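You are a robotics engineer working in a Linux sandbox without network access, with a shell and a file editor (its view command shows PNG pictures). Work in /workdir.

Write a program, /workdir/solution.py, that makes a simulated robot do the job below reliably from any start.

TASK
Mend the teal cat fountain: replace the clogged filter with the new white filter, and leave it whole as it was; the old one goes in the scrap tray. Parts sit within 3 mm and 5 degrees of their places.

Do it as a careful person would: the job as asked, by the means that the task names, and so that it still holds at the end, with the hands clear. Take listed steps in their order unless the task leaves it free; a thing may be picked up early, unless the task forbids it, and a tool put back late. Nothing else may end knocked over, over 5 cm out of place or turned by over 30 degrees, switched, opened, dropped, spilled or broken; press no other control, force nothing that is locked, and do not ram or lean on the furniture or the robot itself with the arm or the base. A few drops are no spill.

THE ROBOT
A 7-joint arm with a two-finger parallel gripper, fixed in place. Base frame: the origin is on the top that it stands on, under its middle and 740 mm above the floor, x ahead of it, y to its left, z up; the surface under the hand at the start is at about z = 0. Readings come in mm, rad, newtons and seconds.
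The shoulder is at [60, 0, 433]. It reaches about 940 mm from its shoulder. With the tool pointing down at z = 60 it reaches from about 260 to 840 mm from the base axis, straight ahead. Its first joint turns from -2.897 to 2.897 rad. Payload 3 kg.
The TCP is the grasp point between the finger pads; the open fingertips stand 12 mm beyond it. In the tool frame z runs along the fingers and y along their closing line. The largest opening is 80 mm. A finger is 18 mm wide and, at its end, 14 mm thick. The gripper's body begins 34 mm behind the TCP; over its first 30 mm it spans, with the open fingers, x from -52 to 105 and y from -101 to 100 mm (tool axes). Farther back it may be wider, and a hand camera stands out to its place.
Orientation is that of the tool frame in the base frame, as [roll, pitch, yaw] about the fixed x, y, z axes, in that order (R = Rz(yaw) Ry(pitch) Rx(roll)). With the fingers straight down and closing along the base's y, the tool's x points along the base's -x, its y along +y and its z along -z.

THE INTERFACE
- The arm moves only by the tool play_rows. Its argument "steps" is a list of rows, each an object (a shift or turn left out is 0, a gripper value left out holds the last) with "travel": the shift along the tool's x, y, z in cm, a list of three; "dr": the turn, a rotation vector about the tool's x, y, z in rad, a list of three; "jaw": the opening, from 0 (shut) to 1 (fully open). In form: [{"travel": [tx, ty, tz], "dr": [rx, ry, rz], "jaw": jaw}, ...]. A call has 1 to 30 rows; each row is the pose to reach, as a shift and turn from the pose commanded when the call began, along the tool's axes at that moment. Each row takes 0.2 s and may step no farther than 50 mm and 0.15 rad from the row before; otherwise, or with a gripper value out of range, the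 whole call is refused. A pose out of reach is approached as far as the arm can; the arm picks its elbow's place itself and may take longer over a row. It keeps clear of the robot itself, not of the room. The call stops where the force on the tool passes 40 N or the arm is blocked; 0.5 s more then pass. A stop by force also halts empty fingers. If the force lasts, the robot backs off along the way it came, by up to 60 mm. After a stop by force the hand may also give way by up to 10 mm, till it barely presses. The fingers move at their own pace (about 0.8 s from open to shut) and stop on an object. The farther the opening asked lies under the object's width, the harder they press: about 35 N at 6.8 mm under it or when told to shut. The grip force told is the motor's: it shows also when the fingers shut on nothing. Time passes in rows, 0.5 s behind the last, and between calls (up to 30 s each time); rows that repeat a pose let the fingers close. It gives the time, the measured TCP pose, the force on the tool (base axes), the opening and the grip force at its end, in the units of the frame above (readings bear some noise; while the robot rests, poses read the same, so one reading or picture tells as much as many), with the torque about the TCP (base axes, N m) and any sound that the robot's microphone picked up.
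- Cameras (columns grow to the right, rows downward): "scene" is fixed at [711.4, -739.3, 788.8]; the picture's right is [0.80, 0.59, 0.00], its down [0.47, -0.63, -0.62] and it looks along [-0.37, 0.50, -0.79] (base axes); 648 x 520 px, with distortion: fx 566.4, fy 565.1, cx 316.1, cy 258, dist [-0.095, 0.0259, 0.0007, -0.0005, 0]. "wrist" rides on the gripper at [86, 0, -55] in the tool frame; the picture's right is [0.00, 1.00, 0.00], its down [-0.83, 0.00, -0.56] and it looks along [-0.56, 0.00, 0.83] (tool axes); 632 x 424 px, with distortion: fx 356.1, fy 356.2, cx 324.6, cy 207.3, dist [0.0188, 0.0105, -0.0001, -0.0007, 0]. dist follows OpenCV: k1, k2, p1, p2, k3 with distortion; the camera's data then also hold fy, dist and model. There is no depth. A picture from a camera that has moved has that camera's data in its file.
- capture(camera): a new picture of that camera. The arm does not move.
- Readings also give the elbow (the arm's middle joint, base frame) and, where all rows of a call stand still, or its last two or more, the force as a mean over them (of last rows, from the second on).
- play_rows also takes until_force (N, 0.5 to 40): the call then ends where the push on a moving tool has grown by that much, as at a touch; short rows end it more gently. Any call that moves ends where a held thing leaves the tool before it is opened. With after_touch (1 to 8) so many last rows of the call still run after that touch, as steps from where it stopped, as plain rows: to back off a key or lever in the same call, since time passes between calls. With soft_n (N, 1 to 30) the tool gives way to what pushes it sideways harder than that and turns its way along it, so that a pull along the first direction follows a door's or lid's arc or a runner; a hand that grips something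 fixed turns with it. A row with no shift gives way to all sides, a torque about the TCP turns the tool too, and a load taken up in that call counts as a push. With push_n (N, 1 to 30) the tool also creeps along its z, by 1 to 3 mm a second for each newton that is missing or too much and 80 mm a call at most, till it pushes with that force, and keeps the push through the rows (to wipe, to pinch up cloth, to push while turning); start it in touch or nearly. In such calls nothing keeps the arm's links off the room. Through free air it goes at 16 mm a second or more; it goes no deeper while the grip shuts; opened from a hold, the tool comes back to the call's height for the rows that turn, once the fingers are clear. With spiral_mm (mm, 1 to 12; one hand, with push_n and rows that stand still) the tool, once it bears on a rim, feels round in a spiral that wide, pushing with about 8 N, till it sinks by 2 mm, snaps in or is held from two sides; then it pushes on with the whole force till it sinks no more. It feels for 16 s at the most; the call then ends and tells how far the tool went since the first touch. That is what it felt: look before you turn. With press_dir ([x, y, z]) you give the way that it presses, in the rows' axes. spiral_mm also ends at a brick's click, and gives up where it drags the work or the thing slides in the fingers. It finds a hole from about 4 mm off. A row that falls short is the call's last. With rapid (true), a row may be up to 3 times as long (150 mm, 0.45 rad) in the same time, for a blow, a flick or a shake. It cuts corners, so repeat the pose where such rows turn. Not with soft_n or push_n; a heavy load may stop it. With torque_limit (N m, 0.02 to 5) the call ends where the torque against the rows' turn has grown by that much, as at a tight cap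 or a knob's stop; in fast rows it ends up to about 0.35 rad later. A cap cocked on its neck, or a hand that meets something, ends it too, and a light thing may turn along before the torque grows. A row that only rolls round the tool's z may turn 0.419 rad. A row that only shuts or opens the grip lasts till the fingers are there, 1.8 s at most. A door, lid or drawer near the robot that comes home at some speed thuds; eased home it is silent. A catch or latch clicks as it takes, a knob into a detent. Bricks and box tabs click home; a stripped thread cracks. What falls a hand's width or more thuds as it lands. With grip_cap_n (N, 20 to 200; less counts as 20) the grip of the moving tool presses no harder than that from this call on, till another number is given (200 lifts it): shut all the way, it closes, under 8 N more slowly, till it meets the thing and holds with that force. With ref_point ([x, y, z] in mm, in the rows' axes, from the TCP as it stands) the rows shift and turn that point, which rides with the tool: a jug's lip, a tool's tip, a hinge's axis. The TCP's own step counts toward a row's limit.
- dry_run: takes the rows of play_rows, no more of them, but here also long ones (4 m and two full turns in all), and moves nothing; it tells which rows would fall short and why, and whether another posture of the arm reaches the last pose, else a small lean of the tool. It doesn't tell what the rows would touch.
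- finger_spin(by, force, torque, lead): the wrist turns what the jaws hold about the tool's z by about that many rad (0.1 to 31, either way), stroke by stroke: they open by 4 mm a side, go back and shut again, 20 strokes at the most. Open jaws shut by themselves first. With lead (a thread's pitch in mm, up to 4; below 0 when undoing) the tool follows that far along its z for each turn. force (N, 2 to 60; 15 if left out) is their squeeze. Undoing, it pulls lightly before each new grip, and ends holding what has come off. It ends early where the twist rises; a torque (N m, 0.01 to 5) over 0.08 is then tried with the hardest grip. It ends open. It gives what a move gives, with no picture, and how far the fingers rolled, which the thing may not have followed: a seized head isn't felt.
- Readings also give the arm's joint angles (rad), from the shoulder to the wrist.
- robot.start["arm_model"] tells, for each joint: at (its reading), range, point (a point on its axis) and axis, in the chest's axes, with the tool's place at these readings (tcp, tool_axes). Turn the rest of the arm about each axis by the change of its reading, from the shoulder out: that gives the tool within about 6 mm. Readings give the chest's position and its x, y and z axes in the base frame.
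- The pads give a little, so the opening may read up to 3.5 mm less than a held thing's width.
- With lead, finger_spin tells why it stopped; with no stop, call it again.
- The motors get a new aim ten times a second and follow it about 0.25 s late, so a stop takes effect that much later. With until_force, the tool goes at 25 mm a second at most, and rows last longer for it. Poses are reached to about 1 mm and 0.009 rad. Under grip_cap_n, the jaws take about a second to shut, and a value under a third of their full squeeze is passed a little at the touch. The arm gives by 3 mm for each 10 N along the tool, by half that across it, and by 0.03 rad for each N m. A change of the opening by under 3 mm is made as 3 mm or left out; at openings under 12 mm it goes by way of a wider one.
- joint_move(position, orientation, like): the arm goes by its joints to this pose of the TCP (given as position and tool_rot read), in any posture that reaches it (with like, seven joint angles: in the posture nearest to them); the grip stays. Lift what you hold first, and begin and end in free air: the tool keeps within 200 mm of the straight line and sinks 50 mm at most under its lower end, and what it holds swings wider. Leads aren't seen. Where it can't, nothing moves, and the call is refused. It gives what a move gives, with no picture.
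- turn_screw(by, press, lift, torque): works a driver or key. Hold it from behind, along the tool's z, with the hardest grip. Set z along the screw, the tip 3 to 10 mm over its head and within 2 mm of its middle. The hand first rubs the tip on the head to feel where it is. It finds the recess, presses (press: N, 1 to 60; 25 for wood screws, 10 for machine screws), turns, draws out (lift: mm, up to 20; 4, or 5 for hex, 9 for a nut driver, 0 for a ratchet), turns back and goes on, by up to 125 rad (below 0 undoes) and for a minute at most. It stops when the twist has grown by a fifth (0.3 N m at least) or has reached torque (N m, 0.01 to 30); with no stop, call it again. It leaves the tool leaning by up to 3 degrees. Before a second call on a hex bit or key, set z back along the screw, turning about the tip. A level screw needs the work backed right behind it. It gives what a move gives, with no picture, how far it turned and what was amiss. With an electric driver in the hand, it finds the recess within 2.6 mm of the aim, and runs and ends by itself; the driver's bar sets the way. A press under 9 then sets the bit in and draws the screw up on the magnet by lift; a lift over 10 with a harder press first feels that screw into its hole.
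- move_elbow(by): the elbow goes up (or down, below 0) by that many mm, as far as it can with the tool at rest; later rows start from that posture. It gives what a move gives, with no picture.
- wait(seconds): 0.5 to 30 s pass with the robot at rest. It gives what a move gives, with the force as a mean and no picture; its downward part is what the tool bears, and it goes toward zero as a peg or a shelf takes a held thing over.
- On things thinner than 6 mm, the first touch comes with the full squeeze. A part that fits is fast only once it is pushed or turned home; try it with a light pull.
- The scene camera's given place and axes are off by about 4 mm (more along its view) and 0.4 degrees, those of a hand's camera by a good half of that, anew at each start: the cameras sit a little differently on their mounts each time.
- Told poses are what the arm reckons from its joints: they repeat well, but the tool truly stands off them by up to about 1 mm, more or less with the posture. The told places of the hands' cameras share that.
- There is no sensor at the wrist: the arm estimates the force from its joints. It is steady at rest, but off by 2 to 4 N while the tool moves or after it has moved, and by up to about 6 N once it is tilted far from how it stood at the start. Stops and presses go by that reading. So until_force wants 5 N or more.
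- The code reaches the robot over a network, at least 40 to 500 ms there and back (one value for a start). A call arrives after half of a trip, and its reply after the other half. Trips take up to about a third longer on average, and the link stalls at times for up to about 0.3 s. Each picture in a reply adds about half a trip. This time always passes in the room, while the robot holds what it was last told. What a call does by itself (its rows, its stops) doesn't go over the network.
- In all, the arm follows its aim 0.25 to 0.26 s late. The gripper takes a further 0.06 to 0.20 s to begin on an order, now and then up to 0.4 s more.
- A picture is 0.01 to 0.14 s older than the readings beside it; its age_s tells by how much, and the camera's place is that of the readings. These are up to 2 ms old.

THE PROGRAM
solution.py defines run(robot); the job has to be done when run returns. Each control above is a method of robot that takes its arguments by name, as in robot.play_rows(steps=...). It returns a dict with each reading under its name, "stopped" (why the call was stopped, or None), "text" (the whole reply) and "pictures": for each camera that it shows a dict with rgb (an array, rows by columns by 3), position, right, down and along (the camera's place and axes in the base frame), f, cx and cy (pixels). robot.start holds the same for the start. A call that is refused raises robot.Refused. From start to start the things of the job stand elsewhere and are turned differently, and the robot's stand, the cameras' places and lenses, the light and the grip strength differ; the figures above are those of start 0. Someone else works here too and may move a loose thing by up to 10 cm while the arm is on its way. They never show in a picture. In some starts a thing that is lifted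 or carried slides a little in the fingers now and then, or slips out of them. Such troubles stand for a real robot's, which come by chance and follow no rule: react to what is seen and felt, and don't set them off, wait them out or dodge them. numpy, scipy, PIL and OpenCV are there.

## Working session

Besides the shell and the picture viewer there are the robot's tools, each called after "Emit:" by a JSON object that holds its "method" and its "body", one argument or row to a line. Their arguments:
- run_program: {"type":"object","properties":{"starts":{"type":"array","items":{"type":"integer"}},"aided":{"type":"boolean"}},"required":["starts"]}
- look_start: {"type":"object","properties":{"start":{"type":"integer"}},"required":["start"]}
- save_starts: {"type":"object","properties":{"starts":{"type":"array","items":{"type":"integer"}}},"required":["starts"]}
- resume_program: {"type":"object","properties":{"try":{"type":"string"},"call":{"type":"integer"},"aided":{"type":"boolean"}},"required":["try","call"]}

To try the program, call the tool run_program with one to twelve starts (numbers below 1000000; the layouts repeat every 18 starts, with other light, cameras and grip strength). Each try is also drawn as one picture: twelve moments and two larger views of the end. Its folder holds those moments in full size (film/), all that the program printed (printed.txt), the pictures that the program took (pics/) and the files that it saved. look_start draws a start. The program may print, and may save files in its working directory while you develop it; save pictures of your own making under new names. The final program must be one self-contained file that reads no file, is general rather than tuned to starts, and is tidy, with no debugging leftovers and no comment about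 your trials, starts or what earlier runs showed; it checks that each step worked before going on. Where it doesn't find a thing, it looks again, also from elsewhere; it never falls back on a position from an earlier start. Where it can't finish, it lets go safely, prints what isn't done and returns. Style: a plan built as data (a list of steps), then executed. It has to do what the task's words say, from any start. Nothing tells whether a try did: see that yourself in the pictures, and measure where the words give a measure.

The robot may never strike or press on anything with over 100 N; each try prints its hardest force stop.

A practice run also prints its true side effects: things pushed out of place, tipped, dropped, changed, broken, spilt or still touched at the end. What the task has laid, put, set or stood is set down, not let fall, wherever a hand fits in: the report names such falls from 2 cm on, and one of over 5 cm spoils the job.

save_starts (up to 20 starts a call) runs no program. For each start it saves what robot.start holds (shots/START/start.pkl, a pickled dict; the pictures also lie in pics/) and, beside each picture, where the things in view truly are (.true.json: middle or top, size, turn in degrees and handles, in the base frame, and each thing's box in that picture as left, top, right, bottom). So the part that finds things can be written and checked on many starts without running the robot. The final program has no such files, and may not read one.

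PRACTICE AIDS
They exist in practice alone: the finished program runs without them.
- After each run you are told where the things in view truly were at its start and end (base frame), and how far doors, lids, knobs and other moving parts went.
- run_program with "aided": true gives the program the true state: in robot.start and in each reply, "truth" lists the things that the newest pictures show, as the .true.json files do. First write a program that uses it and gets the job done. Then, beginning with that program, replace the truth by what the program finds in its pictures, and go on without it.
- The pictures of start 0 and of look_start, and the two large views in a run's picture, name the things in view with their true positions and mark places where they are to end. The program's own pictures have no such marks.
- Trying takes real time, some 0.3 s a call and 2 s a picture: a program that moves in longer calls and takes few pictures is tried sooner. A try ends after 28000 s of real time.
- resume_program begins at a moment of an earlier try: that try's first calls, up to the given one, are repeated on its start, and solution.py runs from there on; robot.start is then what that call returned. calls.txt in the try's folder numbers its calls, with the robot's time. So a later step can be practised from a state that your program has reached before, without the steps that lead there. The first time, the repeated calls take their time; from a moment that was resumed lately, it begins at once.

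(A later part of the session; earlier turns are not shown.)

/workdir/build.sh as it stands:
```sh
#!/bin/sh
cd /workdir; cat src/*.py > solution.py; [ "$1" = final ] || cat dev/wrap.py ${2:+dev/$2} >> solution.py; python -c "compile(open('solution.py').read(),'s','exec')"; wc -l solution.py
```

```bash
cd /workdir && sed -n 1,340p src/e_job.py
```

```text
# ---------------------------------------------------------------- the job

HOVER = 50      # a part is looked at from this far before the grip
OVER = 25       # a held part passes this far over other things
SPARE = 24      # the fingers stand this much wider than the part that they come for
NUDGE = 70      # a part that the open fingers cannot get round is pushed this far
SEEN = 0.33     # the least agreement that counts as seeing a part
CLEAR = 0.43    # the same where it is not known just where the part is
SURE = 0.55     # an agreement that ends the search for a better one
ASKEW = 0.06    # a part that is tilted more than this in the fingers is set down and taken anew
LEANS = np.arange(0, np.pi, 0.1)
TURNS = sorted(np.radians(range(-180, 180, 15)), key=abs)


def ways_to_take(body):
    """Cost, yaws, lean, roll round the part's axis and grips of each way to take it.

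    The hand leans so as to turn a fallen part toward upright.
    """
    tilt, footward = body.tilt, bearing(-body.axis)
    grips = body.kind.grips[:1] if tilt < 0.5 else body.kind.grips[1:]
    if np.sin(tilt) < 0.12:
        return [(0, None, 0.7 * (tilt > 1), 0, grips)]
    ways = []
    for roll in (0, 0.1, -0.1, 0.2, -0.2, 0.3, -0.3):
        ways += [(200 * abs(roll), [footward], np.clip(tilt - 1.1, min(tilt, 0.4), 0.7), roll, grips),
                 (200 * abs(roll) + 30, [footward + np.pi], -np.clip(tilt - 0.7, min(tilt, 0.4), 1.0), roll, grips)]
    if np.sin(tilt) > 0.95:
        ways.append((200, [footward + np.pi / 2, footward - np.pi / 2], 0, 0, [(body.height / 2, body.height - 1)]))
    return ways


def squared(part):
    """A part in the tool frame as the closing pads leave it: midway between them, and square to them."""
    axis = unit(part.axis * ([0, 1, 0] if abs(part.axis[1]) > 0.7 else [1, 0, 1]))
    return Body(part.name, part.middle * [1, 0, 1] - axis * part.height / 2, axis).toward([0.2, 0, -1])


class Job:
    """The steps of the plan, and the looking and handling that they are made of."""

    def __init__(self, robot):
        self.arm = Arm(robot)
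        self.bench = Bench(self.arm.shoulder)
        self.mount = np.zeros(6)
        self.yaw = heading(self.arm.aim.axes)
        self.held, self.hold_width = None, None
        self.turned, self.hunts = dict.fromkeys(KINDS, 0.0), cycle(range(3))
        self.first_views = [View(robot.start["pictures"][camera]) for camera in ("scene", "wrist")]

    # -------- moving

    def crowding(self, pose, boxes, clouds):
        """A cost for how near the arm comes to things at this pose; infinite where it would touch."""
        if lowest(boxes, pose) < 0:
            return np.inf
        gaps = [self.arm.gap(pose, boxes, cloud) for cloud in clouds]
        return np.inf if min(gaps) < 1 else sum(max(0, 30 - gap) ** 2 for gap in gaps)

    def best_pose(self, name, place, boxes, leans, yaws=None):
        """Of the poses place(yaw, lean), the least leaned and least crowded in reach: its cost, yaw and lean.

        The yaw that brings the named part back turned as it was at first is liked best.
        """
        clouds = self.bench.clouds()
        liked = -self.turned[name] if self.held else self.yaw + self.turned[name]
        best = (np.inf, None, None)
        for size in leans:
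            for yaw, lean in product(yaws or liked + np.array(TURNS), {size, -size}):
                cost = 120 * abs(wrap(yaw - liked))
                if cost < best[0] and self.arm.reaches(place(yaw, lean)):
                    best = min(best, (cost + self.crowding(place(yaw, lean), boxes, clouds), yaw, lean),
                               key=lambda option: option[0])
            if best[0] < np.inf:
                break
        return best

    def move(self, poses, opening=None):
        """Goes through the poses and sees that the hand got there with what it held."""
        poses = [self.arm.spaced(pose) for pose in poses]
        arrived = self.arm.follow(poses, opening)
        if not arrived and not self.arm.reading["stopped"] and span(self.arm.pose, poses[-1])[0] < 20:
            arrived = self.arm.follow(line(self.arm.aim, poses[-1]))
        self.check_grip()
        if not arrived:
            raise Trouble(f"the arm did not get there ({self.arm.reading['stopped'] or 'out of reach'})")

    def rise(self, by):
        self.move(line(self.arm.aim, shifted(self.arm.aim, UP * by)))

    def travel(self, goal, opening=None):
        """Goes to the pose, as low as it can while well clear of everything."""
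        boxes, points = hand_boxes(opening or self.arm.width), np.concatenate(self.bench.clouds())
        if self.held:
            boxes = np.concatenate([boxes, [[self.held.cloud.min(0), self.held.cloud.max(0) + 8 * UP]]])
        least = max(self.arm.aim.position[2], goal.position[2])
        for height in np.arange(least, max(least + 1, 420), 10):
            route = [self.arm.spaced(pose) for pose in self.arm.route(goal, height)]
            level = [pose for pose in route if pose.position[2] > height - 1]
            if not self.arm.twists(level) and all(min(self.arm.gap(pose, boxes, points), lowest(boxes, pose)) > 15
                                                  for pose in level):
                break
        self.move(route, opening)

    def overlook(self, point, height, turn=0.0):
        """A pose in easy reach from which the hand camera looks down on the point."""
        distance, direction = self.arm.polar(self.bench.off_wall(point))
        return self.arm.round_pose(np.clip(distance, 345, 700), direction, height, -turn)

    def unhook(self):
        """Brings the arm out from behind its stand's pole, by drawing it in and swinging it round."""
        for place in ((450, 3.1, 450), (140, 3.1, 700), (140, 1.3, 700), (400, 1.3, 400)):
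            self.move(self.arm.route(self.arm.round_pose(*place), max(place[2], self.arm.aim.position[2])))

    def straighten(self):
        """Sets a twisted arm straight, high over the table."""
        if self.arm.twisted:
            goal = self.overlook(self.arm.aim.position, 340)
            with suppress(Trouble):
                self.travel(goal)
            with suppress(Trouble):
                self.arm.untwist(goal)

    # -------- looking

    def carried(self):
        """The held part where it is now."""
        pose = self.arm.pose
        return self.held.moved(pose.position, pose.axes)

    def glance(self, camera="wrist"):
        """A new picture, with the fingers and the leaflet left out of it."""
        view = self.arm.look(camera, self.mount * (camera == "wrist"))
        for box in finger_boxes(self.arm.width):
            view.cover(corners(box, self.arm.pose))
        return self.bench.take_in(view)

    def besides(self, *names):
        """The known bodies that may hide those named."""
        return [body for body in self.bench.bodies if body.name not in names] + ([self.carried()] if self.held else [])

    def spot_fountain(self, view, near, radius):
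        """Notes where the fountain stands, if the view shows it within the radius of the place."""
        group = [body.moved(at_height(near - self.bench.fountain[0].foot, 0)) for body in self.bench.fountain]
        others = self.besides(*[body.name for body in group])
        fits = search(view, [group], others, 20)
        if not fits or fits[0].score < SURE:
            fits = best_of(fits + search(view, [group], others, radius), 1)
        if not fits or fits[0].score < SEEN:
            return False
        self.bench.fountain = [old.moved(at_height(new.foot - old.foot, 0))
                               for old, new in zip(self.bench.fountain, fits[0].bodies)]
        return True

    def spot_tray(self, view, near, radius):
        tray = find_tray(view, near, radius + 80)
        if tray is not None:
            self.bench.tray = tray
        return tray is not None

    def fit_part(self, view, guesses, radius, count, spread):
        """The fits of a part that have its colour, best first; weak ones where it was not found are left out."""
        others = self.besides(guesses[0].name)
        fits = search(view, [[guess] for guess in guesses], others, radius, count, spread)
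        vacant = self.bench.vacant[guesses[0].name]
        return [fit for fit in fits if fit.score > SEEN and colouring(view, fit.bodies[0], others) > 0.4
                and all(np.linalg.norm(fit.bodies[0].middle - point) > 15 or fit.score > SURE for point in vacant)]

    def spot_standing(self, name, view, near, radius):
        for fit in self.fit_part(view, [Body(name, at_height(near, 0))], radius, 5, STANDING)[:1]:
            if fit.score > SURE and colouring(view, fit.bodies[0], self.besides(name)) > 0.7:
                self.bench.put(fit.bodies[0])
                return True
        return False

    def plausible(self, view, body):
        """Whether a fallen part can lie so; away from the fountain a pale one has to show in full, among much else."""
        if np.linalg.norm((body.middle - self.bench.fountain[0].foot)[:2]) < 150 or self.bench.in_tray(body.middle):
            return True
        return (self.bench.bareness(body.middle, body.radius + 40) > 0.3
                and (body.tint != "pale" or colouring(view, body, self.besides(body.name)) > 0.7))

    def spot_fallen(self, name, view, near, radius):
        """Looks for the part at rest on the table, then anyhow on or in the fountain."""
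        seat, rests = self.bench.seat(name).foot, KINDS[name].rests
        stages = [(resting(name, near, 0, rests), radius)]
        if np.linalg.norm((seat - near)[:2]) < 250:
            floors = [floor for floor in (6.5, 26, 46, 60, 76, 94) if floor < self.bench.top]
            stages += [([Body(name, seat + UP * z) for z in range(0, 40, 4)], 6)]
            stages += [(resting(name, seat, floor, rests), 90) for floor in floors]
            if name == "dish":
                stages += [(leaning_dishes(seat), 6)]
            else:
                stages += [(resting(name, seat, floor, range(12, 170, 13)), 90) for floor in floors]
        fits = []
        for count, (guesses, reach) in enumerate(stages):
            found = self.fit_part(view, guesses, reach, 10, TUMBLED)
            fits = best_of(fits + [fit for fit in found if self.plausible(view, fit.bodies[0])], 1)
            if fits and fits[0].score > SURE and count:
                break
        if fits and fits[0].score > CLEAR:
            self.bench.put(fits[0].bodies[0])
            return True
        return False

    def hunt(self, what, spot, near):
        """Looks for a thing from three sides of the place, then all over the table, till spot finds it."""
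        places = [(near, 230, turn) for turn in np.roll((0, 1.3, -1.3), next(self.hunts))]
        for distance, turn in ((350, 0), (350, -0.7), (620, -0.5), (620, 0), (620, 0.5), (350, 0.7)):
            point = at_height(self.arm.shoulder, 0) + spin(UP * (self.arm.polar(near)[1] + turn))[:, 0] * distance
            if self.bench.bareness(point, 100) > 0.4:
                places.append((point, 330, 0))
        for count, (point, height, turn) in enumerate(places):
            self.travel(self.overlook(point, height, turn), None if self.held else FULL_OPEN)
            if spot(self.glance(), point, 1.2 * height) or (count % 3 == 2 and spot(self.glance("scene"), near, 600)):
                return
        raise Missing(f"the {what} was not found")

    def find_lost(self, name):
        """Looks for a part from where it was last; one that shows nowhere may be under the dish."""
        try:
            self.hunt(name, partial(self.spot_fallen, name), self.bench.lost[name])
        except Missing as missing:
            if self.bench.fountain[-1].name == "dish":
                raise Buried(name, "dish") from missing
            raise

    def find_fountain(self, view):
        """Finds the fountain anew and tells whether it still stands where it was."""
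        before = self.bench.fountain[0].foot
        if self.spot_fountain(view, before, 130):
            return np.linalg.norm(self.bench.fountain[0].foot - before) < 15
        self.hunt("fountain", self.spot_fountain, before)
        return False

    def find_part(self, name, view):
        """Finds the part anew and tells whether it still lies as it did."""
        if self.bench.mounted(name):
            return self.find_fountain(view)
        before = self.bench.body(name)
        standing = not before.tilt and not before.foot[2]
        fits = self.fit_part(view, [before, before.flipped()], 20, 6, STANDING if standing else TUMBLED)
        if fits and fits[0].score > CLEAR:
            self.bench.put(fits[0].bodies[0].toward(before.axis))
        else:
            self.bench.lose(before)
            if not self.spot_fallen(name, view, before.middle, 130):
                self.bench.vacant[name].append(before.middle)
                self.find_lost(name)
                return False
        after = self.bench.body(name)
        return after.axis @ before.axis > 0.99 and np.linalg.norm(after.middle - before.middle) < 20

    def measure(self, body, view, radius=6):
        """The part's own fit near where it should be, free to tilt a little, or None."""
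        fits = search(view, [[body]], self.besides(body.name), radius, 3, (4, 4, 3, 0.05, 0.05, 0.05))
        return fits[0].bodies[0] if fits and fits[0].score > SEEN else None

    def measure_held(self, view):
        """Notes how the part lies in the fingers now."""
        pose = self.arm.pose
        fit = fit_held(view, self.carried(), pose)
        if fit.score > SEEN:
            self.held = fit.bodies[0].moved(-pose.position).moved(turn=pose.axes.T)

    # -------- handling

    def check_grip(self):
        stop = self.arm.reading["stopped"] or ""
        if self.held and (self.arm.width < self.hold_width - 5 or "left the tool" in stop):
            part, self.held = self.carried(), None
            self.turned[part.name] = 0.0
            self.bench.lose(part)
            raise Trouble(f"the {part.name} slipped out of the fingers")

    def plan_grip(self, body):
        """A way to take the part, if any: a function from it to the tool's pose, its width there, the opening."""
        def place(part, yaw, lean, height, back, slant, roll):
            return backed(Pose(part.point(height), spin(roll * part.axis) @ pointing(yaw, slant + lean)), back)

        options = [(cost + 100 * lean + 8 * rank - body.point(height)[2] + 10 * back + 3 * (SPARE - spare),
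                    yaws, lean, partial(place, height=height, back=back, slant=slant, roll=roll), width, spare)
                   for cost, yaws, slant, roll, grips in ways_to_take(body)
                   for rank, (height, width) in enumerate(grips)
                   for lean, back, spare in product(LEANS[:10], (0, 3, 6, 9), (SPARE, 12, 6))]
        for _, yaws, lean, pose_for, width, spare in sorted(options, key=lambda option: option[0]):
            opening = min(width + spare, FULL_OPEN)
            boxes = hand_boxes(opening, width + 6)
            _, yaw, lean = self.best_pose(body.name, partial(pose_for, body), boxes, [lean], yaws)
            if yaw is not None:
                return partial(pose_for, yaw=yaw, lean=lean), width, opening
        return None

    def plan_nudge(self, body):
        """A way to push the part toward free table with the shut fingers, if any: their pose and the direction."""
        def place(point, yaw, lean):
            return Pose(point, pointing(yaw, lean))

        boxes, clouds = hand_boxes(4), [cloud for cloud in self.bench.clouds() if cloud is not body.cloud]
        ways = ring(1, 0, 24)
        column, row = self.bench.plan.cells(body.middle + NUDGE * ways).T
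        rooms = self.bench.room(clouds)[row, column]
        for way, height in product(ways[peaks(ways, rooms - body.radius - 15, 0.1, len(ways))], (20, 26, 30)):
            behind = at_height(body.middle + way * (((body.cloud - body.middle) @ way).min() - 15), height)
            _, yaw, lean = self.best_pose(body.name, partial(place, behind), boxes, LEANS[:7:3])
            if yaw is not None:
                poses = [place(behind + way * far, yaw, lean) for far in np.linspace(0, NUDGE, 5)]
                if all(self.arm.reaches(pose) and self.crowding(pose, boxes, clouds) < np.inf for pose in poses):
                    return poses[0], way
        return None

    def nudge(self, body):
        """Pushes a part that the open fingers cannot get round into the open, and finds it again."""
        top, inside = self.bench.fountain[-1].name, self.bench.in_basin(body.middle)
        plan = None if inside else self.plan_nudge(body)
        if plan is None:
            self.bench.lose(body)
            if top == "dish" or (inside and top == "riser pipe"):
                raise Buried(body.name, top)
            raise Trouble(f"the hand cannot get at the {body.name}")
        start, way = plan
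        self.travel(backed(start, HOVER), 4)
        self.bench.lose(body.moved(NUDGE * way))
        self.arm.feel(self.arm.aim, start, 4.8)
        self.arm.feel(self.arm.aim, shifted(self.arm.aim, NUDGE * way), 4.8, force=9)
        self.rise(HOVER)
        self.find_lost(body.name)

    def approach(self, name):
        """Brings the open fingers round the part; gives the part as seen just before, and its width there."""
        self.straighten()
        if self.bench.body(name) is None:
            self.find_lost(name)
        for _ in range(6):
            grip = self.plan_grip(self.bench.body(name))
            if grip is None and self.bench.mounted(name):
                raise Trouble(f"the hand cannot get at the {name}")
            if grip is None:
```

```bash
cd /workdir && sed -n 340,680p src/e_job.py; cat dev/wrap.py dev/x5.py dev/x7.py
```

```text
            if grip is None:
                self.nudge(self.bench.body(name))
                continue
            pose_for, width, opening = grip
            self.travel(backed(pose_for(self.bench.body(name)), HOVER), opening)
            view = self.glance()
            if self.find_part(name, view):
                boxes = hand_boxes(opening, width + 6)
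                if self.crowding(pose_for(self.bench.body(name)), boxes, self.bench.clouds()) < np.inf:
                    break
        else:
            raise Trouble(f"the {name} does not stay put")
        body = self.bench.body(name)
        if self.bench.mounted(name):
            body = self.measure(body, view) or body
        pose = pose_for(body)
        for force in (6, 9):
            self.arm.feel(backed(pose, min(HOVER - 4, span(self.arm.aim, pose)[0])), pose, 4.8, opening, force)
            if span(self.arm.pose, pose)[0] < 3:
                return body, width
        self.move(line(self.arm.aim, backed(pose, HOVER)))
        raise Trouble(f"the fingers met something on their way to the {name}")

    def pick(self, name):
        """Grips the part as it lies and draws it off its seat; a hard grip would jolt the fits of a mounted one."""
        body, width = self.approach(name)
        for opening in (width + 3, width - 2 if self.bench.mounted(name) else 0):
            self.arm.grip(opening)
        if abs(self.arm.width - width) > 4:
            self.let_go(width + SPARE)
            raise Trouble(f"the fingers missed the {name}")
        pose = self.arm.pose
        self.held, self.hold_width = squared(body.moved(-pose.position).moved(turn=pose.axes.T)), self.arm.width
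        self.turned[name] -= heading(pose.axes)
        self.bench.remove(name)
        if not self.draw_off():
            self.let_go(width + SPARE)
            self.bench.fountain.append(body)
            raise Trouble(f"the {name} does not come off")

    def draw_off(self):
        """Eases the held part up, grips it hard and tells whether it came free; if not, the hand goes back."""
        base, load = self.arm.aim, self.arm.load
        for heights, opening in ((np.arange(0.25, 3.1, 0.25), None), ((4, 6, 8, 8, 8), 0)):
            self.arm.follow([shifted(base, UP * z) for z in heights], opening)
            self.check_grip()
        if self.arm.load - load < 7:
            return True
        self.arm.aim = shifted(base, UP * 8)
        self.arm.follow([shifted(base, UP * z) for z in (6, 4, 2, 1, 0, 0)])
        return False

    def take(self, name):
        """Ends holding the part upright; one that has fallen over or turned in the fingers is stood up first."""
        for _ in range(6):
            if not self.held:
                self.pick(name)
            if self.held.tilt > np.pi - ASKEW:
                return
            self.stand()
        raise Trouble(f"the {name} could not be stood up")

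    def held_lean(self):
        """The lean of the tool at which the held part is most nearly upright; none if it is held by its ends."""
        return np.arctan2(-self.held.axis[0], -self.held.axis[2]) * (abs(self.held.axis[1]) < 0.7)

    def standing(self, point, yaw, lean):
        """The tool's pose that rests the held part on the point, that far from upright."""
        axes = pointing(yaw, self.held_lean() + lean)
        part = self.held.moved(turn=axes)
        return Pose(point - at_height(part.foot, part.bottom), axes)

    def hover(self, point, height, leans):
        """Brings the held part to that height over the point, and looks at it and at what is below."""
        boxes = hand_boxes(self.hold_width + 14)
        _, yaw, lean = self.best_pose(self.held.name, partial(self.standing, point), boxes, leans)
        if yaw is None:
            raise Trouble(f"the hand cannot get the {self.held.name} there")
        self.travel(shifted(self.standing(point, yaw, lean), UP * (height - point[2])))
        view = self.glance()
        self.measure_held(view)
        return view, partial(self.standing, yaw=yaw, lean=lean)

    def lower(self, goal):
        """Lowers the held part till it bears on something, and tells how far above the goal that is."""
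        for force in (6, 9):
            start = Pose(at_height(goal.position, self.arm.aim.position[2] - 1), goal.axes)
            self.arm.feel(start, shifted(goal, -3 * UP), 2.5, force=force)
            self.check_grip()
            short = self.arm.pose.position[2] - goal.position[2]
            if short < 2:
                break
        return short

    def push_home(self, goal):
        """Lowers the held part to the goal, working it in where it needs that, and tells whether it went home."""
        def short():
            return self.arm.pose.position[2] - goal.position[2]

        def home():
            return self.arm.heard.endswith("snap") if self.held.name in SNAPS else short() < 2

        self.arm.heard = ""
        self.lower(goal)
        for count, force in enumerate((17, 23, 23, 30) if self.held.name in SNAPS else (10, 10)):
            if not home():
                push = self.arm.work_in if short() > 3 or count > 1 else self.arm.press
                push(force)
                self.check_grip()
        return home()

    def let_go(self, opening=None):
        """Opens the fingers and draws the hand back."""
        if self.held:
            self.turned[self.held.name] += heading(self.arm.pose.axes)
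        self.held = None
        self.arm.grip(opening or self.arm.width + 14)
        self.move(line(self.arm.aim, backed(self.arm.aim, HOVER)))

    def free_spot(self):
        """A place on the bare table, near the fountain, where the held part can be set down most nearly upright."""
        room = self.bench.room(self.bench.clouds())[::4, ::4].ravel()
        points = self.bench.plan.points[::4, ::4].reshape(-1, 3)
        reach = np.linalg.norm((points - self.arm.shoulder)[:, :2], axis=1)
        costs = (0.3 * np.maximum(self.held.radius + 50 + self.held.height - room, 0) ** 2
                 + 0.2 * np.maximum(np.abs(reach - 540) - 150, 0) ** 2
                 + np.linalg.norm(points - self.bench.fountain[0].foot, axis=1))
        costs[room < self.held.radius + 22] = np.inf
        boxes = hand_boxes(self.hold_width + SPARE)
        for lean in LEANS[LEANS > abs(self.held_lean()) - 1.35]:
            best, least = None, np.inf
            for i in np.argsort(costs)[:100]:
                if costs[i] < least:
                    pose_for = partial(self.standing, points[i])
                    cost = costs[i] + self.best_pose(self.held.name, pose_for, boxes, [lean])[0]
                    best, least = (points[i], cost) if cost < least else (best, least)
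            if best is not None:
                return best, lean
        raise Trouble(f"there is no room for the {self.held.name}")

    def stand(self):
        """Sets the held part down on the bare table and sees how it stands."""
        name, (spot, lean) = self.held.name, self.free_spot()
        _, pose_for = self.hover(spot, OVER, [lean])
        if self.lower(pose_for(spot)) > 5:
            self.bench.block(spot, 60)
            self.rise(HOVER)
            raise Trouble(f"something is in the way of the {name}")
        part = self.carried()
        self.bench.put(Body(name, at_height(part.foot, 0)))
        self.let_go()
        if part.tilt > 0.3:
            self.bench.lose(part)
            self.find_lost(name)
        else:
            self.find_part(name, self.glance())

    def insert(self, name):
        """Lines the part up over its seat, pushes it home and lets go."""
        for _ in range(5):
            self.take(name)
            view, pose_for = self.hover(self.bench.seat(name).foot, self.bench.top + OVER, [0])
            if self.find_fountain(view) and self.held.tilt > np.pi - ASKEW:
                break
        else:
            raise Trouble(f"the {name} could not be lined up")
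        seat = self.bench.seat(name)
        if not self.push_home(pose_for(seat.foot)) and self.draw_off():
            self.rise(self.bench.top + OVER - self.carried().foot[2])
            raise Trouble(f"the {name} did not go home")
        self.bench.fountain.append(Body(name, at_height(self.carried().foot, seat.foot[2])))
        self.let_go()

    def tray_spot(self):
        """The tray's middle, or a little nearer where that is hard to reach."""
        middle = at_height(self.bench.tray, TRAY_FLOOR)
        distance, direction = self.arm.polar(middle)
        return middle - np.clip(distance - 750, 0, 14) * spin(UP * direction)[:, 0]

    # -------- steps

    def survey(self):
        """Finds the leaflet, the bare table and the fountain from afar."""
        self.bench.leaflet = find_leaflet(self.first_views)
        for view in self.first_views:
            self.bench.take_in(view)
        middle = at_height(self.arm.aim.position, 0)
        self.rise(max(320 - self.arm.aim.position[2], 0))
        if self.arm.hooked:
            self.unhook()
        self.straighten()
        self.bench.fountain = [Body(name, middle + UP * KINDS[name].seat) for name in WHOLE]
        if not any(self.spot_fountain(view, middle, 750) for view in self.first_views):
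            self.hunt("fountain", self.spot_fountain, middle)

    def calibrate(self):
        """Finds how the hand camera sits on its mount, from three sides of the fountain."""
        basin = self.bench.fountain[0].foot
        self.yaw, views = self.arm.polar(basin)[1], []
        side = 1.2 if wrap(heading(self.arm.aim.axes) - self.yaw) > 0 else -1.2
        for turn in (side, 0, -side):
            self.travel(self.overlook(basin, 185, turn))
            views.append(self.glance())
        self.spot_fountain(views[1], basin, 130)
        score, mount, fountain = max((calibrate(views, self.bench.fountain, depth) for depth in range(-8, 9, 4)),
                                     key=lambda result: result[0])
        if score < CLEAR:
            self.hunt("fountain", self.spot_fountain, basin)
            raise Trouble("the fountain was not where it had been seen")
        self.mount, self.bench.fountain = mount, fountain

    def find_supplies(self):
        """Finds the tray and the white filter."""
        views, near = [self.glance("scene"), *self.first_views], self.bench.fountain[0].foot
        for what, spot in (("tray", self.spot_tray), ("white filter", partial(self.spot_standing, "white filter"))):
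            if not any(spot(view, near, 750) for view in views):
                self.hunt(what, spot, near)

    def set_aside(self, name):
        """Stands the part on the bare table."""
        self.take(name)
        self.stand()

    def scrap(self, name):
        """Stands the part in the scrap tray."""
        self.take(name)
        for _ in range(4):
            before = self.tray_spot()
            view, pose_for = self.hover(before, 60, LEANS[:7])
            if not self.spot_tray(view, before, 130):
                self.hunt("tray", self.spot_tray, before)
            elif np.linalg.norm(self.tray_spot() - before) < 25:
                break
        else:
            raise Trouble("the tray does not stay put")
        if self.lower(pose_for(self.tray_spot())) > 5:
            self.rise(HOVER)
            raise Trouble("something is in the way in the tray")
        part = Body(name, at_height(self.carried().foot, TRAY_FLOOR))
        self.bench.put(part)
        self.let_go()
        self.find_part(name, self.glance())
        if not self.bench.in_tray(self.bench.body(name).middle):
            raise Trouble(f"the {name} is not in the tray")

    def fit(self, name):
        """Sets the part on its seat in the fountain and sees that it sits right."""
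        if not self.bench.mounted(name):
            self.insert(name)
        view = self.glance()
        self.find_fountain(view)
        seat, part = self.bench.seat(name), self.measure(self.bench.body(name), view)
        in_place = part is not None and np.linalg.norm(part.middle - seat.middle) < 3 and part.tilt < 0.08
        if not in_place or self.arm.heard.endswith("pop"):
            self.bench.lose(seat)
            raise Trouble(f"the {name} does not sit right")
        self.bench.fountain[-1] = Body(name, at_height(part.middle, seat.foot[2]))

    def withdraw(self):
        """Takes the hand clear and sees that the fountain is whole."""
        self.travel(self.overlook(self.bench.fountain[0].foot, 230), FULL_OPEN)
        self.find_fountain(self.glance())

    def give_up(self):
        """Sets down what the hand holds, if need be right where it is, and takes the hand clear."""
        with suppress(Trouble):
            if self.held:
                self.stand()
        with suppress(Trouble):
            if self.held:
                self.lower(shifted(self.arm.aim, -UP * self.carried().bottom))
                self.let_go()
        with suppress(Trouble):
            self.rise(max(230 - self.arm.aim.position[2], 0))


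Step = namedtuple("Step", "words action parts")
PLAN = [
    Step("find the fountain", Job.survey, ()),
    Step("calibrate the hand camera", Job.calibrate, ()),
    Step("find the tray and the white filter", Job.find_supplies, ()),
    Step("take off the spout", Job.set_aside, ("spout",)),
    Step("take off the dish", Job.set_aside, ("dish",)),
    Step("take off the riser pipe", Job.set_aside, ("riser pipe",)),
    Step("take off the pump cover", Job.set_aside, ("pump cover",)),
    Step("put the clogged filter in the scrap tray", Job.scrap, ("clogged filter",)),
    Step("fit the white filter", Job.fit, ("white filter",)),
    Step("fit the pump cover", Job.fit, ("pump cover",)),
    Step("fit the riser pipe", Job.fit, ("riser pipe",)),
    Step("fit the dish", Job.fit, ("dish",)),
    Step("fit the spout", Job.fit, ("spout",)),
    Step("take the hand clear", Job.withdraw, ()),
]
ATTEMPTS = 7


def detour(steps, part, above):
    """The steps, led by those that get a part out of the basin from under another."""
    lead = [Step(f"take off the {above}", Job.set_aside, (above,)),
            Step(f"take out the {part}", Job.set_aside, (part,))]
    rest = [step for step in steps if step[1:] not in [first[1:] for first in lead]]
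    refit = Step(f"fit the {above}", Job.fit, (above,))
    return lead + (rest if refit in rest else [refit, *rest])


def carry_out(job, steps):
    """Carries out the steps, each one anew after a trouble, and gives those that are left undone."""
    troubles = Counter()
    while steps and troubles[steps[0]] < ATTEMPTS:
        step = steps[0]
        try:
            step.action(job, *step.parts)
            steps = steps[1:]
        except Buried as buried:
            troubles[step] += 1
            steps = detour(steps, *buried.args)
        except Trouble as trouble:
            troubles[step] += 1
            print(f"While trying to {step.words}: {trouble}.")
            with suppress(Trouble):
                job.straighten()
    return steps


def run(robot):
    job = Job(robot)
    left = carry_out(job, PLAN)
    if left:
        job.give_up()
        print("Not done: " + "; ".join(step.words for step in left) + ".")
    else:
        print("The fountain is whole with the white filter in it; the clogged one is in the scrap tray.")


# ======== development wrapper (not part of the final program)
import pickle as _pk, time as _tm, traceback as _tb
import builtins as _bi
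_tf = open('trace.txt', 'w')
def print(*a, **k):
    _bi.print(*a, file=_tf, flush=True)
    if not str(a[0]).startswith(' '): _bi.print(*[str(x)[-420:] for x in a])
np.set_printoptions(precision=1, suppress=True, linewidth=200)
def _slim(o):
    o = dict(o)
    if 'pictures' in o: o['pictures'] = {c: {k: v for k, v in p.items() if k != 'rgb'} for c, p in o['pictures'].items()}
    return o
class _Rec:
    def __init__(s, robot):
        s.r, s.start, s.Refused, s.log, s.n = robot, robot.start, robot.Refused, [('start', {}, _slim(robot.start))], 0
    def __getattr__(s, name):
        def call(**kw):
            out = getattr(s.r, name)(**kw); s.n += 1
            s.log.append((name, kw, _slim(out)))
            if name == 'capture': print('  #%d pic %s' % (s.n, kw['camera']))
            elif 'position' in out:
                print('  #%d t%.0f %s n%d %s p %s rot %s q %s F %s w %s %s' % (s.n, out['time'], '' if name == 'play_rows' else name, len(kw.get('steps', [])), {k: v for k, v in kw.items() if k not in ('steps', 'position', 'orientation', 'like')} or '', out['position'], np.round(out['tool_rot'], 2).tolist(), np.array(out['joint angles']), np.array(out['ft_force']), out['width'], (out['stopped'] or '')[:200].replace("the force on the tool changed by as much as was asked; the commanded pose now lies on the row's line, as far along as the tool got", 'touch')), {k: v for k, v in out.items() if k not in s.start and k not in ('truth',) and 'mean' not in k and 'joints allow' not in k and 'stopped in' not in k} or '')
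            return out
        return call
def _trace(cls, name, show):
    f = getattr(cls, name) if cls else globals()[name]
    def g(*a, **k):
        t = _tm.process_time(); out = f(*a, **k)
        print('   ', name, show(a, out), '%.1fs' % (_tm.process_time() - t)); return out
    setattr(cls, name, g) if cls else globals().__setitem__(name, g)
_b = lambda b: '%s %s tilt %.1f head %.0f' % (b.name, b.foot, np.degrees(b.tilt), np.degrees(bearing(b.axis)))
_trace(None, 'search', lambda a, o: 'n%d r%d ' % (len(a[1]), a[3]) + (_b(o[0].bodies[0]) + ' col %.2f ' % colouring(a[0], o[0].bodies[0], a[2]) if o else a[1][0][0].name) + str([round(f.score, 2) for f in o[:3]]))
_trace(None, 'calibrate', lambda a, o: '%.2f %s %s' % (o[0], o[1][:3], np.degrees(o[1][3:]) * 10))
_trace(None, 'find_tray', lambda a, o: o)
_trace(None, 'find_leaflet', lambda a, o: o)
_trace(Job, 'measure_held', lambda a, o: 'HELD %s %s lean %.1f agree %.2f' % (a[0].held.name, a[0].held.foot, np.degrees(a[0].held_lean()), agreement(a[1], [a[0].carried()])))
_trace(Job, 'free_spot', lambda a, o: o)
_trace(Job, 'lower', lambda a, o: 'short %.1f' % o)
_trace(Job, 'plan_grip', lambda a, o: '%s %s' % (_b(a[1]), o and {k: round(float(v), 2) for k, v in o[0].keywords.items()}))
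_trace(Job, 'plan_nudge', lambda a, o: o and (o[0].position, o[0].axes[:, 2], o[1]))
_now = [None, None]
class _Told(Step):
    @property
    def action(self):
        def action(job, *a):
            if _now[1] != self.words: print(' STEP', self.words)
            _now[:] = job, self.words
            return self[1](job, *a)
        return action
PLAN = [_Told(*s) for s in PLAN]
_detour = detour
def detour(*a):
    print('DETOUR', a[1:]); return [_Told(*s) for s in _detour(*a)]
_run = run
def run(robot):
    rec = _Rec(robot)
    try: _run(rec)
    except Exception: print(_tb.format_exc())
    finally:
        _pk.dump(rec.log, open('log.pkl', 'wb'))

# ---- artificial drops
import sys as _sys
_drops = {}
_move = Job.move
def _dropping(self, poses, opening=None):
    words = _now[1]
    if self.held and words in _drops and _sys._getframe(1).f_code.co_name == 'travel':
        share = _drops.pop(words)
        k = max(1, int(share * len(poses)))
        _move(self, poses[:k])
        print('DROP', self.held.name, self.carried().foot, 'fountain', self.bench.fountain[0].foot)
        self.arm.grip(min(80, self.arm.width + 12)); self.arm.follow([self.arm.aim] * 3); self.arm.grip(0)
        self.arm.reading = dict(self.arm.reading, stopped='the held thing left the tool')
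        self.check_grip()
    return _move(self, poses, opening)
Job.move = _dropping
_run2 = run
def run(robot):
    rng = np.random.default_rng(int(np.asarray(robot.start['pictures']['scene']['rgb']).sum()))
    steps = [s.words for s in PLAN if s.parts]
    for i in rng.choice(len(steps), 2, replace=False):
        _drops[steps[i]] = round(float(rng.uniform(0.1, 1.0)), 2)
    print(' DROPS', _drops)
    _run2(robot)

# ---- a part dropped at a set offset from the fountain's axis
import os as _os, sys as _sys
_move = Job.move
def _dropping(self, poses, opening=None):
    if _case and self.held and _now[1] == _case[0] and _sys._getframe(1).f_code.co_name == 'travel':
        c = self.bench.fountain[0].foot; r = _case[1]
        top = max(p.position[2] for p in poses)
        off = lambda p: np.linalg.norm((p.position - c)[:2])
        if _case[0].startswith('take'):
            d = unit(at_height(poses[-1].position - c, 0))
            up = Pose(at_height(self.arm.aim.position, top), self.arm.aim.axes)
            _move(self, line(self.arm.aim, up) + line(up, shifted(up, d * r)))
        elif off(poses[-1]) < 30:
            d = unit(at_height(poses[0].position - c, 0))
            _move(self, poses); _move(self, line(self.arm.aim, shifted(self.arm.aim, d * r)))
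        else:
            return _move(self, poses, opening)
        print('DROP', _case, self.carried().foot, 'fountain', c); _case.clear()
        self.arm.grip(min(80, self.arm.width + 12)); self.arm.follow([self.arm.aim] * 3); self.arm.grip(0)
        self.arm.reading = dict(self.arm.reading, stopped='the held thing left the tool')
        self.check_grip()
    return _move(self, poses, opening)
Job.move = _dropping
_case = []
_run2 = run
def run(robot):
    _case[:] = _CASES[int(_os.getcwd().split('start')[-1])]
    _run2(robot)
```

```bash
cd /workdir && cp -r src /tmp/src_v6 && cat > dev/x8.py <<'EOF'

# ---- drops: random for some starts, at set offsets for the others
import os as _os
_START = int(_os.getcwd().split('start')[-1]) if 'start' in _os.getcwd() else 0
_CASES = {120: ('take off the riser pipe', 120), 121: ('take off the riser pipe', 135), 122: ('take off the spout', 112),
          123: ('take off the spout', 125), 124: ('fit the riser pipe', 122), 125: ('fit the spout', 115),
          127: ('take off the pump cover', 130), 128: ('fit the white filter', 125), 129: ('fit the dish', 150)}
EOF
python - <<'EOF'
x5=open('/workdir/dev/x5.py').read(); x7=open('/workdir/dev/x7.py').read()
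ind=lambda s:''.join('    '+l+'\n' for l in s.splitlines())
open('/workdir/dev/x8.py','a').write('if _START in _CASES:\n'+ind(x7)+'else:\n'+ind(x5))
EOF
./build.sh dev x8.py
```

```text
1721 solution.py
```

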